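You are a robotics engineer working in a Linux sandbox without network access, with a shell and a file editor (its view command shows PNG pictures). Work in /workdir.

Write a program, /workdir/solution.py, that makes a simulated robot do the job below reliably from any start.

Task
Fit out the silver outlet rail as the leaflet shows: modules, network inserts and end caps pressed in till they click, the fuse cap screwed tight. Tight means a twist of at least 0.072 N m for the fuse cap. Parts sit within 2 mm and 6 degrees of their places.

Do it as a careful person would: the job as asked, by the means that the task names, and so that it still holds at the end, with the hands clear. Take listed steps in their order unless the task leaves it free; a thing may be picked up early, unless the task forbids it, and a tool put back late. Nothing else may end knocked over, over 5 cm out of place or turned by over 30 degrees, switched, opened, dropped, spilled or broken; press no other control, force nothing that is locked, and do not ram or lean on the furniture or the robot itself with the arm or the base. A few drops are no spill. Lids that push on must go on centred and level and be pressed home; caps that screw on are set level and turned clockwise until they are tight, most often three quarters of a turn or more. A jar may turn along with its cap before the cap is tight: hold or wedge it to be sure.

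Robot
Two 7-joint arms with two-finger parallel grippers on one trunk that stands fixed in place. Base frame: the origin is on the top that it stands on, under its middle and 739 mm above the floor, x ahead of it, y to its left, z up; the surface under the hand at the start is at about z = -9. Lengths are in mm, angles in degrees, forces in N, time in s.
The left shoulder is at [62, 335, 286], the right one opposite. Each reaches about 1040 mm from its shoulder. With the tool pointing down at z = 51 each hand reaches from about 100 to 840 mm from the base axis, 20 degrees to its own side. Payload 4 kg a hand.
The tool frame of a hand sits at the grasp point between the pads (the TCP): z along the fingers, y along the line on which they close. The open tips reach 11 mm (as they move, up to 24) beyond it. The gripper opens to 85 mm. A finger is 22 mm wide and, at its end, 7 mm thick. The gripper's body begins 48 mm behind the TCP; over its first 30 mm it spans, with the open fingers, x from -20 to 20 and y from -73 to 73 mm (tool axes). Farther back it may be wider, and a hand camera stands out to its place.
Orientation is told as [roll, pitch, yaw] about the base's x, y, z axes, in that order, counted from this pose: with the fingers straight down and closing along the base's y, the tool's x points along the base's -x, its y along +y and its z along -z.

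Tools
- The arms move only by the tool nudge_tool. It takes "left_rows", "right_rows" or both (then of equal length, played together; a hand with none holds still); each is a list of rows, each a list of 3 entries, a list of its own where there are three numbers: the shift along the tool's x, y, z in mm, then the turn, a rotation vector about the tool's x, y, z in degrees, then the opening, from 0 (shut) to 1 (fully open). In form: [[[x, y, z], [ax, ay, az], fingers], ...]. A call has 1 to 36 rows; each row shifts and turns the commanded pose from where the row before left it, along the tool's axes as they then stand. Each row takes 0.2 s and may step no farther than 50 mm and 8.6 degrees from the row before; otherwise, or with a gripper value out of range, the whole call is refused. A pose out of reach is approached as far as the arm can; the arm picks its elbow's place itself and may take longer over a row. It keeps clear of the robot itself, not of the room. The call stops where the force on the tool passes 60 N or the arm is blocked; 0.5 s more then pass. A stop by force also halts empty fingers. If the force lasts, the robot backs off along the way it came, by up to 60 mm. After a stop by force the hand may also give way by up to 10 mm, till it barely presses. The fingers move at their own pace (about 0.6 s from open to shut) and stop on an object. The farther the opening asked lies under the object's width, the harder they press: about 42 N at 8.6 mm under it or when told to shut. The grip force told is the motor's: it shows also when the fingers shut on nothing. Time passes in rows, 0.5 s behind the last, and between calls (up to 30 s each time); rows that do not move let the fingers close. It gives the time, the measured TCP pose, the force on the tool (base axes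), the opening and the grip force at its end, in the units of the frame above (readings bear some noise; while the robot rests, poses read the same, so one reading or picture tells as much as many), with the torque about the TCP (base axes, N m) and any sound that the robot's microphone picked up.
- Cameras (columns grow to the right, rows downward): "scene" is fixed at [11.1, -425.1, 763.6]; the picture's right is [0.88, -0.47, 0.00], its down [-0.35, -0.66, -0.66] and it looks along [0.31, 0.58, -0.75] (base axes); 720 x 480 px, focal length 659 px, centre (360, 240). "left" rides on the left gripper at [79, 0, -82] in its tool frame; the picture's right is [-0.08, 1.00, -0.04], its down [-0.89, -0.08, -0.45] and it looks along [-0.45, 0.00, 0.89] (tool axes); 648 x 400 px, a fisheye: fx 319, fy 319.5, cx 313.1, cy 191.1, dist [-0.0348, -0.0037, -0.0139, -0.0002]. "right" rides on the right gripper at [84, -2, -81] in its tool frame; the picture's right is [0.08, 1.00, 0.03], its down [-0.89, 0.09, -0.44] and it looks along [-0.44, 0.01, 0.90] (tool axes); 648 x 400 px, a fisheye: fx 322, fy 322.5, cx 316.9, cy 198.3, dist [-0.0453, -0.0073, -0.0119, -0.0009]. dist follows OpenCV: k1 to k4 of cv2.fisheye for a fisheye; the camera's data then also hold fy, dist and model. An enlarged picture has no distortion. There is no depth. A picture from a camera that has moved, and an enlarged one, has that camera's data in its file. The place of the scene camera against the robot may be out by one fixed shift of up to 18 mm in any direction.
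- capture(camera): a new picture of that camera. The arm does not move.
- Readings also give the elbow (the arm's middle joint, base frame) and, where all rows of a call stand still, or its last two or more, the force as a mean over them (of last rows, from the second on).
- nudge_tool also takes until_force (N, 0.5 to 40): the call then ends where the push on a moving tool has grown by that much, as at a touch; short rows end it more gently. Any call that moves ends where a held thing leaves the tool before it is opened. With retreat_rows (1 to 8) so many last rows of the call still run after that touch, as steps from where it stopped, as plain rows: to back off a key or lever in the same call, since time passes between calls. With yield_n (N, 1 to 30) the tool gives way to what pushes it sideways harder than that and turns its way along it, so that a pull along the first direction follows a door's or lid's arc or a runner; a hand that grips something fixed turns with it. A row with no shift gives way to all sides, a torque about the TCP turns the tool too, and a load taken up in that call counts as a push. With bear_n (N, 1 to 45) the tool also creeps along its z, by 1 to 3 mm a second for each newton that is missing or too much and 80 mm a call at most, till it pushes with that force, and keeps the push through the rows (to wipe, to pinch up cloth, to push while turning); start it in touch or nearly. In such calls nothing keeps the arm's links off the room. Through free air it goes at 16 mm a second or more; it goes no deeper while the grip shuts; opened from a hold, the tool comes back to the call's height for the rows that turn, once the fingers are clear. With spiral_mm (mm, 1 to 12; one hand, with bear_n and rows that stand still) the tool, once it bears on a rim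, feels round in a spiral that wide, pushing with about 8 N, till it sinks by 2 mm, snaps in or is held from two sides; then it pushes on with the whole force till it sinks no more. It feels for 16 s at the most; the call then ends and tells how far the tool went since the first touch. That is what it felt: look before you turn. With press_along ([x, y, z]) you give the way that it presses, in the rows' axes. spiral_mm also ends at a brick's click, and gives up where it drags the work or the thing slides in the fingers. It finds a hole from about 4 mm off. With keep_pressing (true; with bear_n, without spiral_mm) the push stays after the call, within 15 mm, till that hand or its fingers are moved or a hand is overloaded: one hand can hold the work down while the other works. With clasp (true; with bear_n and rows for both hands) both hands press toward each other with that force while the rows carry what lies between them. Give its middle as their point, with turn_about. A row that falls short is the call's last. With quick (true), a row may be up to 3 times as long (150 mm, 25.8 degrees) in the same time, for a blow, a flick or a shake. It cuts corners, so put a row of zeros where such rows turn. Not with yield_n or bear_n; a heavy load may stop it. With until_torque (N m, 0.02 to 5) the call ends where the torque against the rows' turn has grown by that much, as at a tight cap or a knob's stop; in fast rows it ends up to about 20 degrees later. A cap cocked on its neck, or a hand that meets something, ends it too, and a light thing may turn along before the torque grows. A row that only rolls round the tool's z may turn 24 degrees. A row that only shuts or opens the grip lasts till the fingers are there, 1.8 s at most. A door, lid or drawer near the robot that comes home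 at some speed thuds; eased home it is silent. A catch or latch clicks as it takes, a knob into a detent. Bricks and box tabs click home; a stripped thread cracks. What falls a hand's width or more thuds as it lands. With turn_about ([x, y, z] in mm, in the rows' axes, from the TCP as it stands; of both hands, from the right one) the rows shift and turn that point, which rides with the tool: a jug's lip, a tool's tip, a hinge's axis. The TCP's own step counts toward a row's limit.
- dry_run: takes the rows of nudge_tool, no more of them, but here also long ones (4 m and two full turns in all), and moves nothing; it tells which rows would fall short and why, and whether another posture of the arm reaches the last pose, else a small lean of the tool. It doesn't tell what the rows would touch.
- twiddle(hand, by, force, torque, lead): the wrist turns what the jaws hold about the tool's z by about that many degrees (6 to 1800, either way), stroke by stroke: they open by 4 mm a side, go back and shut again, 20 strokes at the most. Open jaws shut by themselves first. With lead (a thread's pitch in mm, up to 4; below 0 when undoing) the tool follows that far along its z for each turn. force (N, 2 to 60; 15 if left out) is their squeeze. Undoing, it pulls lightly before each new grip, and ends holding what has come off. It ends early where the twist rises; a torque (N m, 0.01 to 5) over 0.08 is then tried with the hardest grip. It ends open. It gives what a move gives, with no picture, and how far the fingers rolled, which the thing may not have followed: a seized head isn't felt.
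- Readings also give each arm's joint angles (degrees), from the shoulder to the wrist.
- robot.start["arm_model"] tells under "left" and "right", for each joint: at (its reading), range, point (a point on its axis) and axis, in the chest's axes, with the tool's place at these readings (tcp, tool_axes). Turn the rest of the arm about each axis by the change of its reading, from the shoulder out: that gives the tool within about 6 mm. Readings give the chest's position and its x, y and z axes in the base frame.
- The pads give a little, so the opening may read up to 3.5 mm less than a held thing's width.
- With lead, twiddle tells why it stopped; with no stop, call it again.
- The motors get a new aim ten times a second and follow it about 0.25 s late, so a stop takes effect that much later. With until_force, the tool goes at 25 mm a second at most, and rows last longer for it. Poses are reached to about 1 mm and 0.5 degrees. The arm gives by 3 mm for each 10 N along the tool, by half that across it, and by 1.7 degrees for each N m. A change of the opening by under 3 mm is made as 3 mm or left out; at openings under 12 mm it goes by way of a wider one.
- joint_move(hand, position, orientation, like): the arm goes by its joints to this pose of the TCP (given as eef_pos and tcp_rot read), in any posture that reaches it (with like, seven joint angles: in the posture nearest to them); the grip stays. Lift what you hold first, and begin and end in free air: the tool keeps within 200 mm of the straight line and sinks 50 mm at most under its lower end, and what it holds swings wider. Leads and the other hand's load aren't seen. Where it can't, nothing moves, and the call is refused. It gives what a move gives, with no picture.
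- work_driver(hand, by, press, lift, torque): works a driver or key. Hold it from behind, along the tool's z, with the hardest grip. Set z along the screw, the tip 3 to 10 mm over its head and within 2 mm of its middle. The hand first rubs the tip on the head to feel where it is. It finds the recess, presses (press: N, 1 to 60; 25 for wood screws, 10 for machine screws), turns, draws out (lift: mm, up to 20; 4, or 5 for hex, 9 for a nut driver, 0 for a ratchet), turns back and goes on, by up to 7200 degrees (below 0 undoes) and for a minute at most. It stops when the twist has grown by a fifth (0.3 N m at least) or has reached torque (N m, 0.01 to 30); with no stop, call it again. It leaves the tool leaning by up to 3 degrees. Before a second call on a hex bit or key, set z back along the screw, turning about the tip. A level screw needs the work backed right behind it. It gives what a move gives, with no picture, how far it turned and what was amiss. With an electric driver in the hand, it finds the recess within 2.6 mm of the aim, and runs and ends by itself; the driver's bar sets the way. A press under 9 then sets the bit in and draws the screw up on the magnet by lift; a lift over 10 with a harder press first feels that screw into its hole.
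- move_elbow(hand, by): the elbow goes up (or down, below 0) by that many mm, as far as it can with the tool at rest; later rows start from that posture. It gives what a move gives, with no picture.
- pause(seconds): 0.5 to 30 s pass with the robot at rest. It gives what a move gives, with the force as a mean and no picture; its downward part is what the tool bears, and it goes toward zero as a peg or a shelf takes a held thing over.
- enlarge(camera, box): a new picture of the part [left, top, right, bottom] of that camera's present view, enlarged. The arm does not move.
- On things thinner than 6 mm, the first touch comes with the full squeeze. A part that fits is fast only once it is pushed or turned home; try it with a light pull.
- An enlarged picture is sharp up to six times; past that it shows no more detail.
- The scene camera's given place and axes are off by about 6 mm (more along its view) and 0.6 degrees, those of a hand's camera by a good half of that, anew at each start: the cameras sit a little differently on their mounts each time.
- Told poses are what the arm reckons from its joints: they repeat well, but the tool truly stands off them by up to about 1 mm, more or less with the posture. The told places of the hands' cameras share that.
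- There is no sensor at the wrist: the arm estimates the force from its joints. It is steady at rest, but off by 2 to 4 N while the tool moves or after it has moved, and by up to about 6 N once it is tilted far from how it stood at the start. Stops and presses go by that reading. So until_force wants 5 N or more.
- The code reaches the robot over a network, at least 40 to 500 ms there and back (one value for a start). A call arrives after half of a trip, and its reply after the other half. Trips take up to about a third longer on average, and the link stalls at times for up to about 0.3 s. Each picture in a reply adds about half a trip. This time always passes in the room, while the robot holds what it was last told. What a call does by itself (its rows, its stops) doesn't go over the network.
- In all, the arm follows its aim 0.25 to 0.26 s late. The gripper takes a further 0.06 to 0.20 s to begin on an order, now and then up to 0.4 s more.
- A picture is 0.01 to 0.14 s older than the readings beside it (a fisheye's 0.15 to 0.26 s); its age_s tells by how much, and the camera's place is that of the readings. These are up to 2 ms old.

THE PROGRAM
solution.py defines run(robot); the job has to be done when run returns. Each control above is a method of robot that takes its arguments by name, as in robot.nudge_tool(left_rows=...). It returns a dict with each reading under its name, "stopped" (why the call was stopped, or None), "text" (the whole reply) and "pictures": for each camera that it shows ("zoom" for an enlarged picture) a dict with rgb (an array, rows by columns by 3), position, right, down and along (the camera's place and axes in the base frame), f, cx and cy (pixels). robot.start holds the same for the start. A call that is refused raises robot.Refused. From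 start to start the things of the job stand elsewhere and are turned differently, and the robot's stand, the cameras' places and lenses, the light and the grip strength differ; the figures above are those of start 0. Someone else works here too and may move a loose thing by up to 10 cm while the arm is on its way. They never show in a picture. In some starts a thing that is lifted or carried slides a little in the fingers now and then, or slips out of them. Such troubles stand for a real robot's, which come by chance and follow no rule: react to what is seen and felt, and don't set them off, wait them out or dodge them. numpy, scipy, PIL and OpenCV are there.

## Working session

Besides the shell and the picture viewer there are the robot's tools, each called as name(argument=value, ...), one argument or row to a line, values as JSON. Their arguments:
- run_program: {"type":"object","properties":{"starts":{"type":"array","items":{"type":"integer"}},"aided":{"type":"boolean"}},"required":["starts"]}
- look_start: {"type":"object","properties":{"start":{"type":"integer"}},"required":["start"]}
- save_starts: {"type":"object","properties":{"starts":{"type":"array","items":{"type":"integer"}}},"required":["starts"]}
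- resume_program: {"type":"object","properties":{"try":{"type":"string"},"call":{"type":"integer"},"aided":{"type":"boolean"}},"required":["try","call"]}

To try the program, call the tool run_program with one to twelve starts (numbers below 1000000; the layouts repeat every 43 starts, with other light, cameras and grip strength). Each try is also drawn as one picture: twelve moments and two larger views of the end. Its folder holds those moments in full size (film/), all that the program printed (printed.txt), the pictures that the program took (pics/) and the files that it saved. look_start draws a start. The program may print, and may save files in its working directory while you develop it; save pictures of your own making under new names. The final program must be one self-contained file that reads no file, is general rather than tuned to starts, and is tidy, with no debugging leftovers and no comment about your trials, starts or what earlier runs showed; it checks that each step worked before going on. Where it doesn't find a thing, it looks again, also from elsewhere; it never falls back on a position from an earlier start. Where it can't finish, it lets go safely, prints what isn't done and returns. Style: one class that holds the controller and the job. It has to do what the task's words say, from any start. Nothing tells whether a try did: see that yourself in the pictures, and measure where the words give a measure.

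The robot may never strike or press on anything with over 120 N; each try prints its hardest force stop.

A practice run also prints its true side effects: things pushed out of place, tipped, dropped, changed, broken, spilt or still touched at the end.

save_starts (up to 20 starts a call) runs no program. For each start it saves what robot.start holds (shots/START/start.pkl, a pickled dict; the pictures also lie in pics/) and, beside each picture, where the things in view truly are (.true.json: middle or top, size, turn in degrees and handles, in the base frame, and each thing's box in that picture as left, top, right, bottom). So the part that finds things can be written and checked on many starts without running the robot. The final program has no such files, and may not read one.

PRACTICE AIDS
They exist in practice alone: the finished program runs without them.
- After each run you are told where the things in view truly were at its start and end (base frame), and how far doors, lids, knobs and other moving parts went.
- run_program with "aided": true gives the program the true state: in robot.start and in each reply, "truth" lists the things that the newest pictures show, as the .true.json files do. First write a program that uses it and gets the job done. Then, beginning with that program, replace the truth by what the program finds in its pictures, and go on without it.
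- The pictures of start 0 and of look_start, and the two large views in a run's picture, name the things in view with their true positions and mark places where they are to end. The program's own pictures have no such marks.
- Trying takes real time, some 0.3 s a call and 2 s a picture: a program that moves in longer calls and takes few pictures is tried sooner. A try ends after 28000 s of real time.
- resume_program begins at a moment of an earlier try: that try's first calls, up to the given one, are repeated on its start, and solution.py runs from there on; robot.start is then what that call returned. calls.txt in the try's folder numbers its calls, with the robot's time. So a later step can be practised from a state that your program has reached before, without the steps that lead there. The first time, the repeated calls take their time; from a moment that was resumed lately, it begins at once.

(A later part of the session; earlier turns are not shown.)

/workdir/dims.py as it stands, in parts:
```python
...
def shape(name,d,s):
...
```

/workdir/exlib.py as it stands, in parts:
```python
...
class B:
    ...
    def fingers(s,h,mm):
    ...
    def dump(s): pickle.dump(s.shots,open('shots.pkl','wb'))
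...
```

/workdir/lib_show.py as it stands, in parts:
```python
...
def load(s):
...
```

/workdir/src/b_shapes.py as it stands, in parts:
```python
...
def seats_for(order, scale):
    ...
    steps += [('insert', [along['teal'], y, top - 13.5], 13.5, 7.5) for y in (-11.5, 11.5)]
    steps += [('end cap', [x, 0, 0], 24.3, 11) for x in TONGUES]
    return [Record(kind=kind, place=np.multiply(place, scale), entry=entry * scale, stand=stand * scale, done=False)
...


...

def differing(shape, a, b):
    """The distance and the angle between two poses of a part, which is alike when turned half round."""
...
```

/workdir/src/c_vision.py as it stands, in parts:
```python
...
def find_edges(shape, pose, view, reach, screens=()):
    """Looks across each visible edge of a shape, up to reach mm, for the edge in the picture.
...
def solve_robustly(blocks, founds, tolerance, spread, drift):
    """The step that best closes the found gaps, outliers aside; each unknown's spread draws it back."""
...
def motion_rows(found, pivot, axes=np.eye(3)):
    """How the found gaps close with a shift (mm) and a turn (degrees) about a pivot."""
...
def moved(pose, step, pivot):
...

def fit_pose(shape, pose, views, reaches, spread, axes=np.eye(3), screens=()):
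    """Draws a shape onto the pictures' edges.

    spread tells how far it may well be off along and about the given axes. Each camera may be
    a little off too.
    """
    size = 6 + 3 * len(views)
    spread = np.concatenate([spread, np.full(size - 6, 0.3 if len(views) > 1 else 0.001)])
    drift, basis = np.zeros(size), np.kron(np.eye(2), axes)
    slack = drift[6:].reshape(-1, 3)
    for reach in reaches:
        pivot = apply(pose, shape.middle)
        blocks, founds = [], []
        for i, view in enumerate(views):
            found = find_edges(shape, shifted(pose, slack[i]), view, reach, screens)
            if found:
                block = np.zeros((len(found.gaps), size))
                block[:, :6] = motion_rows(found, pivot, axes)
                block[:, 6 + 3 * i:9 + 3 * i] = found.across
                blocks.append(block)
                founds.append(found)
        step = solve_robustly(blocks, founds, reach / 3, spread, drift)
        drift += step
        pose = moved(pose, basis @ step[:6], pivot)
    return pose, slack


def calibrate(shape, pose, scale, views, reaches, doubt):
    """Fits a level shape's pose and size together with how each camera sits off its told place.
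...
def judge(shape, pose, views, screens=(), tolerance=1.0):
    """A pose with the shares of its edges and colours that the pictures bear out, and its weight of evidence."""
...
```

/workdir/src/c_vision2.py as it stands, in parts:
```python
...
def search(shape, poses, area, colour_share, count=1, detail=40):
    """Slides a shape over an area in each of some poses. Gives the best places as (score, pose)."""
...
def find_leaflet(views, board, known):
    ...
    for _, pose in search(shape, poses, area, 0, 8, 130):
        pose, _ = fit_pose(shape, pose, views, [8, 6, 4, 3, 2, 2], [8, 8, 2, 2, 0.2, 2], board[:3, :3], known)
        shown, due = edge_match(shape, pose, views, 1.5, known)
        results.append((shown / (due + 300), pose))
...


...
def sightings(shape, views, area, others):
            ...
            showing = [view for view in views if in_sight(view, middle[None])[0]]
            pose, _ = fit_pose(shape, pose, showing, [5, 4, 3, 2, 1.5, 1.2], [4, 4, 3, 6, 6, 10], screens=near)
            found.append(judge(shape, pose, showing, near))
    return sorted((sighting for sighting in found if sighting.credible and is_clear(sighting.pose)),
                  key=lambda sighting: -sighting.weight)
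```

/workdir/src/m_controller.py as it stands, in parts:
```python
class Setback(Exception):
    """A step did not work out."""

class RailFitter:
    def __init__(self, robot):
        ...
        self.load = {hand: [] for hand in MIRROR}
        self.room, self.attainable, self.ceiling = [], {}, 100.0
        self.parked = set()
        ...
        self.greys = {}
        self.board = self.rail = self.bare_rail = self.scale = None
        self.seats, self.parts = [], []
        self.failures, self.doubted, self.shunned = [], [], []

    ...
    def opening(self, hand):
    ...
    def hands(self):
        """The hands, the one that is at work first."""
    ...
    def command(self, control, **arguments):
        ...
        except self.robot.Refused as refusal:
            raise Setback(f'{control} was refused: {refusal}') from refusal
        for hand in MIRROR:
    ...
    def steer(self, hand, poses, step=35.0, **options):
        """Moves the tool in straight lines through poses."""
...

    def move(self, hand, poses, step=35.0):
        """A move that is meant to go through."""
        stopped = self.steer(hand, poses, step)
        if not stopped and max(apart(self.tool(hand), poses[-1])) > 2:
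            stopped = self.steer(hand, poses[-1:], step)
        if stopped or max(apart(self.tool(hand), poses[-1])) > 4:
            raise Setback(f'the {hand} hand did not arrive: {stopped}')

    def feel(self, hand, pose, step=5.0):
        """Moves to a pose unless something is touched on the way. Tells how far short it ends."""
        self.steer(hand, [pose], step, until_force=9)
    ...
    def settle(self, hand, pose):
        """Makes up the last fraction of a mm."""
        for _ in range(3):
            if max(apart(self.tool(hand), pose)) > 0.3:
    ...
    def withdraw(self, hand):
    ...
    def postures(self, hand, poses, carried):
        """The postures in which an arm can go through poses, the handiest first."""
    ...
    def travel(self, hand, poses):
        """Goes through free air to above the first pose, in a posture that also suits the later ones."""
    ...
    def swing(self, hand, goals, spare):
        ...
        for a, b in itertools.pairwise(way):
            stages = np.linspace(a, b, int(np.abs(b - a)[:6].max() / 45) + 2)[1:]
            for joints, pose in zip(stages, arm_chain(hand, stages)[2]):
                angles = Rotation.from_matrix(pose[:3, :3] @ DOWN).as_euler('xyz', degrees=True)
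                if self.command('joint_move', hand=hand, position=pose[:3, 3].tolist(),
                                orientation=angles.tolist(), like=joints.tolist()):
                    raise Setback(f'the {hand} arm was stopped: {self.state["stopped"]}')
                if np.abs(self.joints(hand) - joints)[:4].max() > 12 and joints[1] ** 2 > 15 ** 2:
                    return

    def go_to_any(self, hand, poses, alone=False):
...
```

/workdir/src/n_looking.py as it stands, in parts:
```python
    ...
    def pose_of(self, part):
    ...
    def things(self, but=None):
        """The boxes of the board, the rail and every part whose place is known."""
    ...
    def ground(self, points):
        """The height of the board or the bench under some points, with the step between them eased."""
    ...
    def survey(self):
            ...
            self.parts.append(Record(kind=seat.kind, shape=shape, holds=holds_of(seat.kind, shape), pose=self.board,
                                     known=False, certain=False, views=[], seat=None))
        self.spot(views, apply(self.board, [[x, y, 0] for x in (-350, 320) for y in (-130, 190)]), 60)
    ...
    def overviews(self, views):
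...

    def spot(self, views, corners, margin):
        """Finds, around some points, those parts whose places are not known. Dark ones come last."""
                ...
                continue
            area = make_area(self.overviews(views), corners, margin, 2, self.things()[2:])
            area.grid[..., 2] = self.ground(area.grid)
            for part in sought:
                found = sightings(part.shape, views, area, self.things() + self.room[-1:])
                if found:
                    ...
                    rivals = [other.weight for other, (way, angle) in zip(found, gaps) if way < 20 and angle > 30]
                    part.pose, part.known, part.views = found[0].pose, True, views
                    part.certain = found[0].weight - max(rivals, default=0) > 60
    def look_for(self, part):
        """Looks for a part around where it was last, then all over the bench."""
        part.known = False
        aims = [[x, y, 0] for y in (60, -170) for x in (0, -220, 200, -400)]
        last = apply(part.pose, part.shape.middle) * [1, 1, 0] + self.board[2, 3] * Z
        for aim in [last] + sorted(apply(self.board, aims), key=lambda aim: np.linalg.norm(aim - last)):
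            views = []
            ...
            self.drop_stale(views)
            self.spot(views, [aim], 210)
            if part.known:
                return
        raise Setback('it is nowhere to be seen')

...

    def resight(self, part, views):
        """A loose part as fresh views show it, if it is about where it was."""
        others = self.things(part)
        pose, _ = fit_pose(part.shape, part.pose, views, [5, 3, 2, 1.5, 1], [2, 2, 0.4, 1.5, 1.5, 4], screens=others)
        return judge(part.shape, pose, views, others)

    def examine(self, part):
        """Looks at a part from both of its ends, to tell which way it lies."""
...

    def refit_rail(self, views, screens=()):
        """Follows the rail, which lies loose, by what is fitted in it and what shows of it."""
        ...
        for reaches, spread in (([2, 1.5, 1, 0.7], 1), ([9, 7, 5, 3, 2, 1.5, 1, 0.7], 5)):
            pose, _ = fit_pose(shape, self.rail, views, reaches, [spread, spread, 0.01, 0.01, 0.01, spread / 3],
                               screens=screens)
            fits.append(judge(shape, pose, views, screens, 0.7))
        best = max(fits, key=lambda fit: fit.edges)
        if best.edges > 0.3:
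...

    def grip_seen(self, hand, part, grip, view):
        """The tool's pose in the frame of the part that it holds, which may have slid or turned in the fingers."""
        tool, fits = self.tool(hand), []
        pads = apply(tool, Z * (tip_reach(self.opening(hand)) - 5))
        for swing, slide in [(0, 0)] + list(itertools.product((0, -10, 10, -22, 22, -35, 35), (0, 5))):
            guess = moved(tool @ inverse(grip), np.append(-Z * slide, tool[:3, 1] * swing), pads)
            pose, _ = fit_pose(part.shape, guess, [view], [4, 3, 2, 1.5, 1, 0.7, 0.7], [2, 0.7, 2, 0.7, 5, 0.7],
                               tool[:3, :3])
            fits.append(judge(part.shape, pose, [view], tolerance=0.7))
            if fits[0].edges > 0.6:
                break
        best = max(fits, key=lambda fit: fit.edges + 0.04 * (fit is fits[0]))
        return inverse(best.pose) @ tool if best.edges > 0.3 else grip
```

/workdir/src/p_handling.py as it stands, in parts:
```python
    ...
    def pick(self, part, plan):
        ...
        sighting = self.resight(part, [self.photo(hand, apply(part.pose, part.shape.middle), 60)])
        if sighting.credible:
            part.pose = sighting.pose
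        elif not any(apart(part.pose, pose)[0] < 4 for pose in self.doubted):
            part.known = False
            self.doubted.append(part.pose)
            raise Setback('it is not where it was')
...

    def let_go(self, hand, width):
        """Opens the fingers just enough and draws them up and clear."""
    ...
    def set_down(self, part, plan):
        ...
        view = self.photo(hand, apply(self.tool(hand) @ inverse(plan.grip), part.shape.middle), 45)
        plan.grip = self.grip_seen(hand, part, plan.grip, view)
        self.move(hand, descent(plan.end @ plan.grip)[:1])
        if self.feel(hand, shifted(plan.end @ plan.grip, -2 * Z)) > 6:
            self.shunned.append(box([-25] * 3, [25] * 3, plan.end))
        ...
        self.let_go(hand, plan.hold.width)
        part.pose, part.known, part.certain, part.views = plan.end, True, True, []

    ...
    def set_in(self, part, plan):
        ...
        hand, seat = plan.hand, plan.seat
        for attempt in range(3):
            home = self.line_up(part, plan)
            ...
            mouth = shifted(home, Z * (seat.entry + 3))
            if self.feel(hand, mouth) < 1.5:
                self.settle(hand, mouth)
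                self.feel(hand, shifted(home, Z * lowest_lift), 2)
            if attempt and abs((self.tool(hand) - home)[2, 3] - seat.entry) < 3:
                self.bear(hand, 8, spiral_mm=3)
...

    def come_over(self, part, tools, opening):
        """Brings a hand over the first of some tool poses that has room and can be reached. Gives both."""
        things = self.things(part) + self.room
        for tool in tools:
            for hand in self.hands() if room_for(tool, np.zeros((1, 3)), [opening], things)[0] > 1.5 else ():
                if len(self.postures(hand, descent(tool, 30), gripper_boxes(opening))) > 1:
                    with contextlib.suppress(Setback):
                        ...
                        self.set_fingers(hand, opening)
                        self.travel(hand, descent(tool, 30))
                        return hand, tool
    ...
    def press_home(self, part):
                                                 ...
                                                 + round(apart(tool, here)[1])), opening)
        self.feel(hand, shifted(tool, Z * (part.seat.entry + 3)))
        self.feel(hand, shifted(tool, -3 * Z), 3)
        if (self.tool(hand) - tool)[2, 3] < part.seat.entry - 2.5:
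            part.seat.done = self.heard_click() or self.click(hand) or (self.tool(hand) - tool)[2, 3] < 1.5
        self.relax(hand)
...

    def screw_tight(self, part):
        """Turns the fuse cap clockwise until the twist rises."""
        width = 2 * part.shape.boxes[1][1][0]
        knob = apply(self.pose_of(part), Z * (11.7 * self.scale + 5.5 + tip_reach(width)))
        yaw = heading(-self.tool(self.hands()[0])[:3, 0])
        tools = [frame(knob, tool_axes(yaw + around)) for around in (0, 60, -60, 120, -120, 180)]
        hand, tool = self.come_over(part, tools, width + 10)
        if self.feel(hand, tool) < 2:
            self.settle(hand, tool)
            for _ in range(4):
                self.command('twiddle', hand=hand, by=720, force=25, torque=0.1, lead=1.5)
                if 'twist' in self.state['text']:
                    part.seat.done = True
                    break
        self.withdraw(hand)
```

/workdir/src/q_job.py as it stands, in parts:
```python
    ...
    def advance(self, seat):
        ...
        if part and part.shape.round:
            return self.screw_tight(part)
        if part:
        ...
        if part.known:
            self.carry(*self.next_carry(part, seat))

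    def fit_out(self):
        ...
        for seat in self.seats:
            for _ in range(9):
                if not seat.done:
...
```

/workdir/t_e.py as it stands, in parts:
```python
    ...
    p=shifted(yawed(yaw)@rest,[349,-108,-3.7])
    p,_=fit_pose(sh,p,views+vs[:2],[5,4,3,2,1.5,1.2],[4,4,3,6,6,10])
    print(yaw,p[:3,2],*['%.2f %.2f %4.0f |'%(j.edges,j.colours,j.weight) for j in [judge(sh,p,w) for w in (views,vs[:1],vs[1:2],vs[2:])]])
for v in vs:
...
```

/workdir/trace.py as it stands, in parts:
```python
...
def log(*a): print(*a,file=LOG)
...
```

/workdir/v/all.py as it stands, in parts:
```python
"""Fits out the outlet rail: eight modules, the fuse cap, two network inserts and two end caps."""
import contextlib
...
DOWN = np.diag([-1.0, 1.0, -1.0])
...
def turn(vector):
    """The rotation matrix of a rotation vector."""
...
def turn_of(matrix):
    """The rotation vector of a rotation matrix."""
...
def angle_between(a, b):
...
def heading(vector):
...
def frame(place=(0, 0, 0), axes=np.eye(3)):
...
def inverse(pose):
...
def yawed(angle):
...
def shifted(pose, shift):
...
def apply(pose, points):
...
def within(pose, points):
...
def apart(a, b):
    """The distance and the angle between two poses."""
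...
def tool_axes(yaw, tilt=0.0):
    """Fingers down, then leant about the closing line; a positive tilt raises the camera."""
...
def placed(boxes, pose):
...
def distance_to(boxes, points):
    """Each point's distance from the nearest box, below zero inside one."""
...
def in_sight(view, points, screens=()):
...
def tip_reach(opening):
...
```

View /workdir/v/a.png

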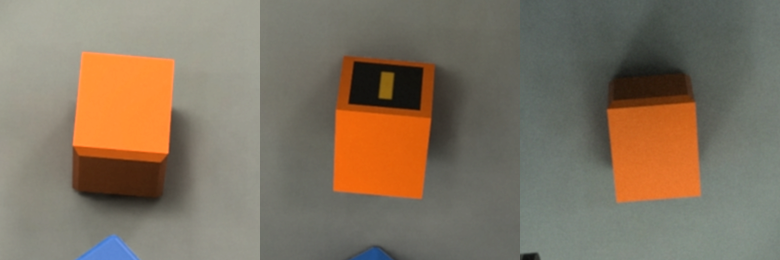

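```bash
cd /workdir && cat > ed.py <<'E'
def sub(f,*pairs):
    p='/workdir/src/'+f if not f.startswith('/') else f; t=open(p).read()
    for a,b in zip(pairs[::2],pairs[1::2]):
        assert t.count(a)==1,(t.count(a),a); t=t.replace(a,b)
    open(p,'w').write(t)
def func(f,name,new):
    """replaces a whole def"""
    import re
    p='/workdir/src/'+f; L=open(p).read().split('\n')
    i=[k for k,l in enumerate(L) if re.match(r'\s*def %s\('%name,l)]; assert len(i)==1,(name,i); i=i[0]
    ind=len(L[i])-len(L[i].lstrip()); j=i+1
    while j<len(L) and (not L[j].strip() or len(L[j])-len(L[j].lstrip())>ind): j+=1
    while not L[j-1].strip(): j-=1
    new=new.strip('\n').split('\n') if new.strip() else []
    if not new:
        while j<len(L)-1 and not L[j].strip(): j+=1
    open(p,'w').write('\n'.join(L[:i]+new+L[j:]))
E
python - <<'E'
from ed import *
func('c_vision.py','fit_pose','''
def fit_pose(shape, pose, views, reaches, spread, axes=np.eye(3), screens=()):
    """Draws a shape onto the pictures' edges, and judges it there.

    spread tells how far it may well be off along and about the given axes. Each camera may be
    a little off too.
    """
    size = 6 + 3 * len(views)
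    spread = np.concatenate([spread, np.full(size - 6, 0.3 if len(views) > 1 else 0.001)])
    drift, basis = np.zeros(size), np.kron(np.eye(2), axes)
    slack = drift[6:].reshape(-1, 3)
    for reach in reaches:
        pivot = apply(pose, shape.middle)
        blocks, founds = [], []
        for i, view in enumerate(views):
            found = find_edges(shape, shifted(pose, slack[i]), view, reach, screens)
            if found:
                block = np.zeros((len(found.gaps), size))
                block[:, :6] = motion_rows(found, pivot, axes)
                block[:, 6 + 3 * i:9 + 3 * i] = found.across
                blocks.append(block)
                founds.append(found)
        step = solve_robustly(blocks, founds, reach / 3, spread, drift)
        drift += step
        pose = moved(pose, basis @ step[:6], pivot)
    eased = [Record(**{**vars(view), 'pose': shifted(view.pose, -shift)}) for view, shift in zip(views, slack)]
    return judge(shape, pose, eased, screens, reaches[-1])
''')
sub('c_vision2.py',"""        pose, _ = fit_pose(shape, pose, views, [8, 6, 4, 3, 2, 2], [8, 8, 2, 2, 0.2, 2], board[:3, :3], known)
""","""        pose = fit_pose(shape, pose, views, [8, 6, 4, 3, 2, 2], [8, 8, 2, 2, 0.2, 2], board[:3, :3], known).pose
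""","""            pose, _ = fit_pose(shape, pose, showing, [5, 4, 3, 2, 1.5, 1.2], [4, 4, 3, 6, 6, 10], screens=near)
            found.append(judge(shape, pose, showing, near))
""","""            found.append(fit_pose(shape, pose, showing, [5, 4, 3, 2, 1.5, 1], [4, 4, 3, 6, 6, 10], screens=near))
""")
E
cat t_det.py t_cal.py t_true.py; sed -i 's/p,_=fit_pose(sh,p,views+vs\[:2\],\[5,4,3,2,1.5,1.2\],\[4,4,3,6,6,10\])/p=fit_pose(sh,p,views+vs[:2],[5,4,3,2,1.5,1.2],[4,4,3,6,6,10]).pose/; s/judge(sh,p,w)/fit_pose(sh,p,w,[3,2,1.5,1,.7],[2,2,.7,1.5,1.5,4])/' t_e.py; python t_e.py
```

```text
from t_true import *
KINDS=['red','green','yellow','teal','end cap','end cap','white','white','black','insert','insert','grey','fuse cap']
for n in NS[int(sys.argv[1])::2]:
    V,T,B,s1,R,s,m,_=calibrated(n); V=V[3:]; t0=time.time(); F=fitted(n)
    G=apply(B,np.mgrid[-255:256:15,-30:121:15,0:1].reshape(3,-1).T*s)
    for v in V:
        ok=in_sight(v,G)
        if ok.sum()>10: v.grey=np.float32((np.exp(np.median(sample(smoothed(v,2),project(v,G[ok])[None])[0],0))-40)*[1.06,1,1])
    others=placed(enlarged(board_boxes(),s),B)+placed(scaled(rail_shape(),s).boxes,R)
    area=make_area([v for v in V if v.pose[2,3]>250],apply(B,np.c_[oblong(640,320,-15,35),np.zeros(4)]),50,2)
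    area.grid[...,2]=B[2,3]-6*s*np.clip(distance_to(placed([box([-255*s,-115*s,-99],[255*s,115*s,99])],B),area.grid)/30,0,1)
    out=[]
    for k in KINDS:
        sh=scaled(part_shape(k),s); S=sightings(sh,V,area,others); b=S[0]
        d,a=min(differing(sh,b.pose,p) for k2,t,p,_,_ in F if k2==k)
        riv=[x for x in S if differing(sh,x.pose,b.pose)[1]>30 and differing(sh,x.pose,b.pose)[0]<20]
        far=[x for x in S if min(differing(sh,x.pose,p)[0] for k2,t,p,_,_ in F if k2==k)>20]
        out.append('%s%s %.2f %.2f %d/%s%s;'%(k[:4],' ERR %.0f %.0f'%(d,a) if d>1.5 or a>6 else '',b.edges,b.colours,b.weight,'%d'%riv[0].weight if riv else '-',' far %.2f %.2f'%(far[0].edges,far[0].colours) if far else ''))
        others=others+placed(sh.cores,b.pose)
    print(n,'%.0fs'%(time.time()-t0),*out,flush=True)
from dev import *
def dataset(n):
    V,T,B,s=pickle.load(open(sorted(glob.glob(f'runs/*_start{n}/survey.pkl'))[-1],'rb'))
    return V[:-3],T,B,s
NS=[43,44,45,47,48,49,55,58,67,81,85]
def calibrated(n):
    f=f'v/cal{n}.pkl'
    if not os.path.exists(f):
        V,T,B,s=dataset(n)
        sc,B1,s1,m=find_board(V,[(B@frame(X*dx),s) for dx in (0,-15,15,-30,30,-45,45)])
        for v in V: v.pose=v.told@m[v.camera]
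        R,s2,m=calibrate(rail_shape(),B1@frame(RAIL_ON_BOARD*s1),s1,V[3:],[4,3,2,1.5,1,1,.7,.7],6)
        for v in V: v.cache={}
        pickle.dump((V,T,B1,s1,R,s2,m,sc),open(f,'wb'))
    return pickle.load(open(f,'rb'))
if __name__=='__main__':
  for n in NS[int(sys.argv[1])::2]:
    t=time.time(); V,T,B1,s1,R,s2,m,sc=calibrated(n); Bt,st=true_board(T+lib_show.load(n%43))
    Rt=Bt@frame(RAIL_ON_BOARD*st); sh,du=edge_match(scaled(rail_shape(),s2),R,V[3:],.7)
    _,sl=fit_pose(scaled(rail_shape(),s2),R,V[3:],[1.5,1,1,.7],[.001]*6)
    print(n,'%.2f'%sc,'B1',within(Bt,B1[:3,3]),'R',within(Rt,R[:3,3]),'s %.4f %.4f %.4f'%(st,s1,s2),'match %.2f'%(sh/du),'%.1fs'%(time.time()-t),*[m[h][:3,3] for h in MIRROR],'slack',sl.std(0))
from t_cal import *
def kind_of(name):
    if 'end cap' in name: return 'end cap'
    if 'insert' in name: return 'insert'
    if name=='fuse cap': return name
    if 'module' in name: return name.split()[0]
def true_parts(T):
    out=[]
    for t in T[::-1]:
        k=kind_of(t['name'])
        if k and not any(o[0]==k and np.linalg.norm(np.subtract(o[1]['centre'],t['centre']))<8 for o in out): out.append((k,t))
    return sorted(out,key=lambda o:o[0])
def fitted(n):
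    f=f'v/parts{n}.pkl'
    if not os.path.exists(f):
        V,T,B,s1,R,s,m,_=calibrated(n); out=[]
        for k,t in true_parts(T):
            sh=scaled(part_shape(k),s); c=np.array(t['centre']); rest=resting_poses(sh)
            rest=[rest[0]] if t['tilt']<30 else [rest[3]] if t['tilt']>150 else rest[1:3]
            views=[v for v in V[3:] if in_sight(v,c[None])[0]]
            cands=[]
            for r in rest:
                for yaw in range(0,360,10):
                    p=frame(axes=turn(Z*yaw))@r; p=shifted(p,c-apply(p,sh.middle)); a,b=edge_match(sh,p,views,2); cands.append((a/(b+1),p))
            cands.sort(key=lambda x:-x[0]); res=[]
            for _,p in cands[:8]:
                p,_=fit_pose(sh,p,views,[4,3,2,1.5,1.2],[3,3,3,6,6,10]); a,b=edge_match(sh,p,views,1); res.append((a/(b+1),p))
            sc,p=max(res,key=lambda x:x[0]); out.append((k,t,p,sc,len(views)))
        pickle.dump(out,open(f,'wb'))
    return pickle.load(open(f,'rb'))
if __name__=='__main__':
  for n in NS[int(sys.argv[1])::2]:
    s=calibrated(n)[5]
    print(n,*['%s %d %.2f %.1f t%d/%d;'%(k[:5],nv,sc,np.linalg.norm(apply(p,part_shape(k).middle*s)-t['centre']),t['tilt'],angle_between(p[:3,2],Z)) for k,t,p,sc,nv in fitted(n)])
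-55 [ 0.73 -0.69  0.04] 0.67 0.88  298 | 0.68 0.74   61 | 0.79 0.80   81 | 0.67 0.83   62 |
35 [0.7  0.72 0.03] 0.47 0.80   96 | 0.42 0.77   13 | 0.40 0.64    1 | 0.41 0.82   13 |
125 [-0.72  0.69 -0.02] 0.73 0.88  339 | 0.82 0.90   91 | 0.90 0.95  110 | 0.81 0.95   83 |
215 [-0.81 -0.58 -0.08] 0.31 0.80  -47 | 0.25 0.79  -15 | 0.29 0.63  -24 | 0.24 0.83  -14 |
-55 [0.69 0.73 0.03] 0.46 0.79   83 | 0.40 0.74    7 | 0.48 0.64   13 | 0.43 0.81   17 |
35 [-0.73  0.69 -0.04] 0.55 0.88  182 | 0.57 0.86   43 | 0.55 0.81   38 | 0.60 0.92   46 |
125 [-0.83 -0.55 -0.05] 0.29 0.80  -64 | 0.23 0.79  -18 | 0.28 0.64  -25 | 0.25 0.79  -15 |
215 [ 0.73 -0.68  0.05] 0.52 0.87  159 | 0.54 0.70   32 | 0.58 0.72   38 | 0.50 0.80   29 |
```

```bash
cd /workdir && python - <<'E'
from ed import *
sub('b_shapes.py','''def differing(shape''','''def look_alikes(shape, pose):
    """A pose of a part, and those in which it has nearly the same outline."""
    sides = np.ptp(shape.corners, axis=0)
    squarish = not shape.round and abs(sides[0] / sides[1] - 1) < 0.2
    return [pose @ frame(shape.middle, flip @ turn(Z * yaw)) @ frame(-shape.middle)
            for yaw in ((0, 90) if squarish else (0,)) for flip in (np.eye(3), DOWN)]


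def differing(shape''',"steps += [('end cap', [x, 0, 0], 24.3, 11)","steps += [('end cap', [x, 0, 3], 21.3, 9)")
func('c_vision2.py','sightings','''
def lying_poses(shape):
    """Groups of the poses in which a part can lie on level ground."""
    sweeps = (90, 360, 0, 90) if shape.round else (180, 360, 360, 180)
    return [[yawed(yaw) @ rest for yaw in range(first, first + 90, 10)]
            for rest, sweep in zip(resting_poses(shape), sweeps) for first in range(0, sweep, 90)]


def tumbled_poses(shape):
    """Groups of the poses in which a part can end up when it falls on other things."""
    turns = [turn(Z * yaw) @ turn(Y * tilt) @ turn(Z * spin) for tilt in range(0, 181, 30)
             for yaw in np.linspace(0, 360, 1 + int(15 * np.sin(np.radians(tilt))), endpoint=False)
             for spin in ([0] if shape.round else range(0, 180, 18))]
    return [[frame(Z * height, axes) @ frame(-shape.middle) for axes in turns[first::3]]
            for height in range(12, 70, 11) for first in range(3)]


def sightings(shape, groups, views, area, others):
    """The ways in which a part may well lie in an area, clear of other things' boxes, the likeliest first."""
    def is_clear(pose):
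        return np.mean(distance_to(others, apply(pose, 0.6 * shape.spots + 0.4 * shape.middle)) < 0) < 0.5

    def fitted(pose):
        middle = apply(pose, shape.middle)
        return fit_pose(shape, pose, [view for view in views if in_sight(view, middle[None])[0]],
                        [5, 4, 3, 2, 1.5, 1], [4, 4, 4, 8, 8, 10],
                        screens=[other for other in others if distance_to([other], middle) < 80])

    def ranked(found):
        return sorted((sighting for sighting in found if sighting.credible and is_clear(sighting.pose)),
                      key=lambda sighting: -sighting.weight)

    guesses, tried = [], []
    for poses in groups:
        guesses += [guess for guess in search(shape, poses, area, 0.5, 12) if is_clear(guess[1])][:4]
    guesses.sort(key=lambda guess: -guess[0])
    for score, pose in guesses:
        crowd = sum(differing(shape, pose, other)[0] < 20 for other in tried)
        if score > max(0.25, guesses[0][0] - 0.25) and len(tried) < 24 and crowd < max(8, len(groups) - 4):
            tried.append(pose)
    found = ranked(map(fitted, tried))
    return ranked(found + [fitted(pose) for best in found[:1] for pose in look_alikes(shape, best.pose)])
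''')
sub('n_looking.py','def spot(self, views, corners, margin):','def spot(self, views, corners, margin, poses_of=lying_poses):',
'''self.overviews(views), corners, margin, 2, self.things()[2:])''','''self.overviews(views), corners, margin, 2, self.things()[2:] * (poses_of is lying_poses))''',
'found = sightings(part.shape, views, area,','found = sightings(part.shape, poses_of(part.shape), views, area,',
'''            self.spot(views, [aim], 210)
            if part.known:
                return
''','''            for poses_of, margin in ((lying_poses, 210), (tumbled_poses, 170)):
                self.spot(views, [aim], margin, poses_of)
                if part.known:
                    return
''','''        part.known = False
        self.spot(part.views + views, [middle], 55)
        part.certain = True
''','''        sighting = self.resight(part, views)
        part.certain = True
        if sighting.credible:
            part.pose = sighting.pose
''','''            pose, _ = fit_pose(shape, self.rail, views, reaches, [spread, spread, 0.01, 0.01, 0.01, spread / 3],
                               screens=screens)
            fits.append(judge(shape, pose, views, screens, 0.7))
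''','''            fits.append(fit_pose(shape, self.rail, views, reaches, [spread, spread, 0.01, 0.01, 0.01, spread / 3],
                                 screens=screens))
''','part.pose, part.known, part.views = found[0].pose, True, views','part.pose, part.known = found[0].pose, True',
'certain=False, views=[], seat=None','certain=False, seat=None')
func('n_looking.py','resight','''
    def resight(self, part, views):
        """A loose part as fresh views show it, if it is about where it was."""
        fits = [fit_pose(part.shape, pose, views, [5, 3, 2, 1.5, 1], [2, 2, 0.4, 1.5, 1.5, 4], screens=self.things(part))
                for pose in look_alikes(part.shape, part.pose)]
        return max(fits, key=lambda fit: fit.weight + 8 * (fit is fits[0]))
''')
func('n_looking.py','grip_seen','''
    def grip_seen(self, hand, part, grip, view):
        """The tool's pose in the frame of the part that it holds, which may have slid or turned in the fingers."""
        def fitted(pose):
            return fit_pose(part.shape, pose, [view], [4, 3, 2, 1.5, 1, 0.7, 0.7], [2, 0.7, 2, 0.7, 5, 0.7], tool[:3, :3])

        tool = self.tool(hand)
        fits = [fitted(pose) for pose in look_alikes(part.shape, tool @ inverse(grip))[:2]]
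        if max(fit.edges for fit in fits) < 0.6:
            pads = apply(tool, Z * (tip_reach(self.opening(hand)) - 5))
            fits += [fitted(moved(tool @ inverse(grip), np.append(-Z * slide, tool[:3, 1] * swing), pads))
                     for swing in (0, -10, 10, -22, 22, -35, 35) for slide in (0, 5)]
        best = max(fits, key=lambda fit: fit.weight + 10 * (fit is fits[0]))
        return inverse(best.pose) @ tool if best.edges > 0.3 else grip
''')
func('m_controller.py','move','''
    def move(self, hand, poses, step=35.0):
        """A move that is meant to go through."""
        stopped = self.steer(hand, poses, step)
        for _ in range(4):
            if max(apart(self.tool(hand), poses[-1])) > 2.5 and (not stopped or 'left the tool' in stopped):
                stopped = self.steer(hand, poses[-1:], step)
        if max(apart(self.tool(hand), poses[-1])) > 4.5:
            raise Setback(f'the {hand} hand did not arrive: {stopped}')
''')
func('m_controller.py','settle','''
    def settle(self, hand, pose, point):
        """Makes up the last fraction of a mm by which a point that rides with the tool is off to the side."""
        for _ in range(5):
            error = (apply(pose, point) - apply(self.tool(hand), point)) * [1, 1, 0]
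            if np.linalg.norm(error) > 0.45:
                self.steer(hand, [shifted(self.tool(hand), 0.8 * error)] * 2)

    def sink(self, hand, height, step=2.0):
        """Goes straight down to a height unless something is touched on the way. Tells how far short it ends."""
        return self.feel(hand, shifted(self.tool(hand), Z * (height - self.tool(hand)[2, 3])), step)
''')
sub('m_controller.py','''            stages = np.linspace(a, b, int(np.abs(b - a)[:6].max() / 45) + 2)[1:]
            for joints, pose in zip(stages, arm_chain(hand, stages)[2]):
                angles = Rotation.from_matrix(pose[:3, :3] @ DOWN).as_euler('xyz', degrees=True)
                if self.command('joint_move', hand=hand, position=pose[:3, 3].tolist(),
                                orientation=angles.tolist(), like=joints.tolist()):
                    raise Setback(f'the {hand} arm was stopped: {self.state["stopped"]}')
                if np.abs(self.joints(hand) - joints)[:4].max() > 12 and joints[1] ** 2 > 15 ** 2:
                    return
''','''            for joints in np.linspace(a, b, int(np.abs(b - a)[:6].max() / 45) + 2)[1:]:
                self.assume(hand, joints)
                if np.abs(self.joints(hand) - joints)[:4].max() > 12 and abs(joints[1]) > 15:
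                    return

    def assume(self, hand, joints, halvings=2):
        """Goes to a posture, by halves if the whole way is refused."""
        pose = arm_chain(hand, joints[None])[2][0]
        angles = Rotation.from_matrix(pose[:3, :3] @ DOWN).as_euler('xyz', degrees=True)
        try:
            stopped = self.command('joint_move', hand=hand, position=pose[:3, 3].tolist(),
                                   orientation=angles.tolist(), like=joints.tolist())
        except Refusal:
            if not halvings:
                raise
            for stage in ((self.joints(hand) + joints) / 2, joints):
                self.assume(hand, stage, halvings - 1)
        else:
            if stopped:
                raise Setback(f'the {hand} arm was stopped: {stopped}')
''','''class RailFitter:''','''class Refusal(Setback):
    """The robot would not take a command."""


class RailFitter:''',"raise Setback(f'{control} was refused","raise Refusal(f'{control} was refused")
sub('p_handling.py','''        if sighting.credible:
            part.pose = sighting.pose
        elif''','''        if sighting.credible:
            part.pose, turned = sighting.pose, apart(part.pose, sighting.pose)[1]
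            if turned > 25:
                raise Setback('it lies another way round')
        elif''','part.pose, part.known, part.certain, part.views = plan.end, True, True, []','part.pose, part.known, part.certain = plan.end, True, True',
'''            plan.grip = self.grip_seen(hand, part, plan.grip, view)
            self.load[hand] = placed(part.shape.boxes, inverse(plan.grip))
''','''            self.check_grip(part, plan, view)
''','''        plan.grip = self.grip_seen(hand, part, plan.grip, view)
        self.move''','''        self.check_grip(part, plan, view)
        self.move''','''    def let_go(self''','''    def check_grip(self, part, plan, view):
        """Brings a plan up to date with how its part sits in the hand."""
        before, plan.grip = plan.grip, self.grip_seen(plan.hand, part, plan.grip, view)
        self.load[plan.hand] = placed(part.shape.boxes, inverse(plan.grip))
        if apart(before, plan.grip)[1] > 10 and lean_cost((plan.end @ plan.grip)[:3, :3]) == np.inf:
            raise Setback('it sits in the fingers the wrong way')

    def let_go(self''','''            if self.feel(hand, mouth) < 1.5:
                self.settle(hand, mouth)
                self.feel(hand, shifted(home, Z * lowest_lift), 2)
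            if attempt and abs(''','''            if self.sink(hand, mouth[2, 3], 5) < 2:
                self.settle(hand, mouth, inverse(plan.grip)[:3, 3])
                self.sink(hand, home[2, 3] + lowest_lift)
            if abs(''','for attempt in range(3):','for _ in range(3):',
'''    def come_over(self, part, tools, opening):
        """Brings a hand over the first of some tool poses that has room and can be reached. Gives both."""''',
'''    def come_over(self, part, tools, opening, roll=0):
        """Brings a hand over the first of some tool poses that it can reach and roll on from. Gives both."""''',
'''            for hand in self.hands() if room_for''','''            way = descent(tool, 30) + [tool @ yawed(roll)]
            for hand in self.hands() if room_for''','self.postures(hand, descent(tool, 30), gripper','self.postures(hand, way, gripper','self.travel(hand, descent(tool, 30))','self.travel(hand, way)',
'''        self.feel(hand, shifted(tool, Z * (part.seat.entry + 3)))
        self.feel(hand, shifted(tool, -3 * Z), 3)
''','''        self.settle(hand, tool, Z * tip_reach(opening))
        self.sink(hand, tool[2, 3] - 3, 4)
''','or (self.tool(hand) - tool)[2, 3] < 1.5','or abs(self.tool(hand) - tool)[2, 3] < 1.5')
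func('p_handling.py','screw_tight','''
    def screw_tight(self, part):
        """Turns the fuse cap clockwise, a quarter of a turn at a time, until the twist rises."""
        width = 2 * part.shape.boxes[1][1][0]
        knob = apply(self.pose_of(part), Z * (11.7 * self.scale + 5.5 + tip_reach(width)))
        yaw = heading(-self.tool(self.hands()[0])[:3, 0])
        tools = [frame(knob, tool_axes(yaw + around)) for around in (0, 60, -60, 120, -120, 180)]
        hand, tool = self.come_over(part, tools, width + 10, 105)
        for _ in range(20 if self.feel(hand, tool) < 2 else 0):
            self.settle(hand, tool, Z * tip_reach(width))
            self.command('twiddle', hand=hand, by=90, force=25, torque=0.1, lead=1.5)
            if 'twist' in self.state['text']:
                part.seat.done = True
                break
            self.move(hand, [tool])
        self.withdraw(hand)
''')
E
cat >> trace.py <<'E'
def kind_of(name):
    if 'end cap' in name: return 'end cap'
    if 'insert' in name: return 'insert'
    if name=='fuse cap': return name
    if 'module' in name: return name.split()[0]
class Spy:
    def __init__(s,r): s.r=r; s.start=r.start; s.Refused=r.Refused; s.n=0; s.truth=[]
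    def __getattr__(s,k):
        def call(**a):
            o=getattr(s.r,k)(**a); s.n+=1
            if k=='enlarge': s.truth=o.get('truth') or []
            return o
        return call
def tr(self,kind,c):
    T=[t for t in self.robot.truth if kind_of(t['name'])==kind or t['name']==kind]
    if not T: return ''
    t=min(T,key=lambda t:np.linalg.norm(t['centre']-c)); return 'err %s tilt %s yaw %s'%((c-t['centre']).round(1),t['tilt'],t['yaw'])
def wrap(name,after=None,before=None):
    f=getattr(RailFitter,name)
    def g(self,*a,**k):
        b=before(self,*a) if before else None
        o=f(self,*a,**k)
        if after: after(self,o,b,*a)
        return o
    g.__code__=g.__code__.replace(co_name='play'); setattr(RailFitter,name,g)
_judge=judge; LAST=[]
def judge(*a,**k):
    o=_judge(*a,**k); LAST.append(o); del LAST[:-20]; return o
def js(n=4): return ' '.join('%.2f/%.2f/%d'%(j.edges,j.colours,j.weight) for j in LAST[:n])
clear=lambda *a:LAST.clear()
wrap('resight',lambda s,o,b,p,v:log('  @%d resight'%s.robot.n,p.kind,js(),'moved %.1f %.1f'%differing(p.shape,p.pose,o.pose),'tilt %.0f'%angle_between(Z,o.pose[:3,2]),tr(s,p.kind,apply(o.pose,p.shape.middle))),clear)
wrap('grip_seen',lambda s,o,b,h,p,g,v:log('  @%d grip'%s.robot.n,p.kind,js(2),len(LAST),'best %.2f'%max(j.edges for j in LAST),'d',(apply(inverse(o),p.shape.middle)-apply(inverse(g),p.shape.middle)).round(1),turn_of(o[:3,:3].T@g[:3,:3]).round(1),tr(s,p.kind,apply(s.tool(h)@inverse(o),p.shape.middle))),clear)
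wrap('refit_rail',lambda s,o,b,*a:log('  @%d rail'%s.robot.n,js(2),'d',within(b,s.rail[:3,3]).round(1),'yaw %.2f'%heading(s.rail[:3,0]),tr(s,'outlet rail',apply(s.rail,Z*17*s.scale))),lambda s,*a:(clear(),s.rail.copy())[1])
wrap('next_carry',lambda s,o,b,*a:log('  plan %.0fs'%(time.process_time()-b),o[0].kind,o[1].hand,'seat' if o[1].seat else 'detour','press' if o[1].presses else '','w %.0f cost %.1f'%(o[1].hold.width,o[1].cost),'lean %.0f>%.0f'%tuple(angle_between((p@o[1].grip)[:3,2],-Z) for p in (o[0].pose,o[1].end)),'tilt %.0f>%.0f'%tuple(angle_between(p[:3,2],Z) for p in (o[0].pose,o[1].end))),lambda *a:time.process_time())
wrap('line_up',lambda s,o,b,p,pl:log('  home',o[:3,3].round(1),'mouth %.1f'%(o[2,3]+pl.seat.entry)))
wrap('come_over',lambda s,o,b,*a:log('  home',o[1][:3,3].round(1)))
wrap('spot',lambda s,o,b,*a:log('  @%d spot %.0fs'%(s.robot.n,time.process_time()-b[1]),*['%s %s t%.0f%s;'%(p.kind,apply(p.pose,p.shape.middle).round().astype(int),angle_between(Z,p.pose[:3,2]),'' if p.certain else '?') if p.known else p.kind+' NONE;' for p in b[0]]),lambda s,*a:([p for p in s.parts if not(p.known or p.seat)],time.process_time()))
def snap(s,seat):
    log('== @%d'%s.robot.n,seat.kind)
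    d={k:v for k,v in vars(s).items() if k not in('robot','attainable','state','parts','failures')}
    d['parts']=[Record(**{k:v for k,v in vars(p).items() if k not in('holds','shape')}) for p in s.parts]; d.pop('bare_rail')
    d['state']={k:v for k,v in s.state.items() if k not in('pictures','truth')}
    pickle.dump(cvt(d),open('s%04d.pkl'%s.robot.n,'wb'))
def cvt(d): return d
wrap('advance',None,snap)
VIEWS=[]
def keep(s,v,b,*a):
    VIEWS.append((s.robot.n,v.camera,v.told,v.pose,v.grey,v.blind,s.tool(v.camera),s.opening(v.camera),s.robot.truth)); pickle.dump(VIEWS,open('views.pkl','wb'))
wrap('photo',keep)
_print=print
def print(*a): _print(*a); log('!!',*a)
def run(robot):
    RailFitter(Spy(robot)).fit_out()
E
cat > t_short.py <<'E'
def short(s,o,b):
    s.seats=[x for x in s.seats if x.kind in('grey','teal','fuse cap','insert','end cap')]
wrap('survey',short)
def limit(s,seat):
    if s.state['time']>1100: raise SystemExit
wrap('advance',None,limit)
E
sed -i 's/for _ in range(9):/for _ in range(6):/' src/q_job.py; python build.py trace.py t_short.py; python t_plan.py 0 | tail -3; python - <<'E'
import lib_show
for n in (1,2,3): print([(t['name'][:5],t['size'],t['foot_top_z']) for t in lib_show.load(n) if 'grey' in t['name'] or 'green' in t['name'] or 'fuse cap'==t['name']][:3])
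E
```

```text
1906 lines
0 35s bla r; gre l y 0>0 a189; whi l x 0>0 a84; whi l; red l; gre l; yel l; tea l; fus l; ins l y 0>0 a190 DOWN89; ins r y -30>60 a55; ins l z -40>50 a55 DOWN89 25s; ins l x -30>60 a57; end r y -45>45 a165 DOWN0; end r; end r;
[('fuse ', [24.0, 24.0, 28.0], [1.0, 32.0]), ('green', [31.0, 55.0, 35.0], [1.0, 36.0]), ('grey ', [31.0, 55.0, 35.0], [1.0, 36.0])]
[('fuse ', [25.0, 25.0, 29.0], [8.0, 36.0]), ('green', [31.0, 56.0, 35.0], [6.0, 41.0]), ('grey ', [31.0, 56.0, 35.0], [0.0, 35.0])]
[('fuse ', [23.0, 23.0, 27.0], [-6.0, 27.0]), ('green', [30.0, 52.0, 33.0], [-3.0, 30.0]), ('grey ', [30.0, 52.0, 33.0], [-3.0, 30.0])]
```

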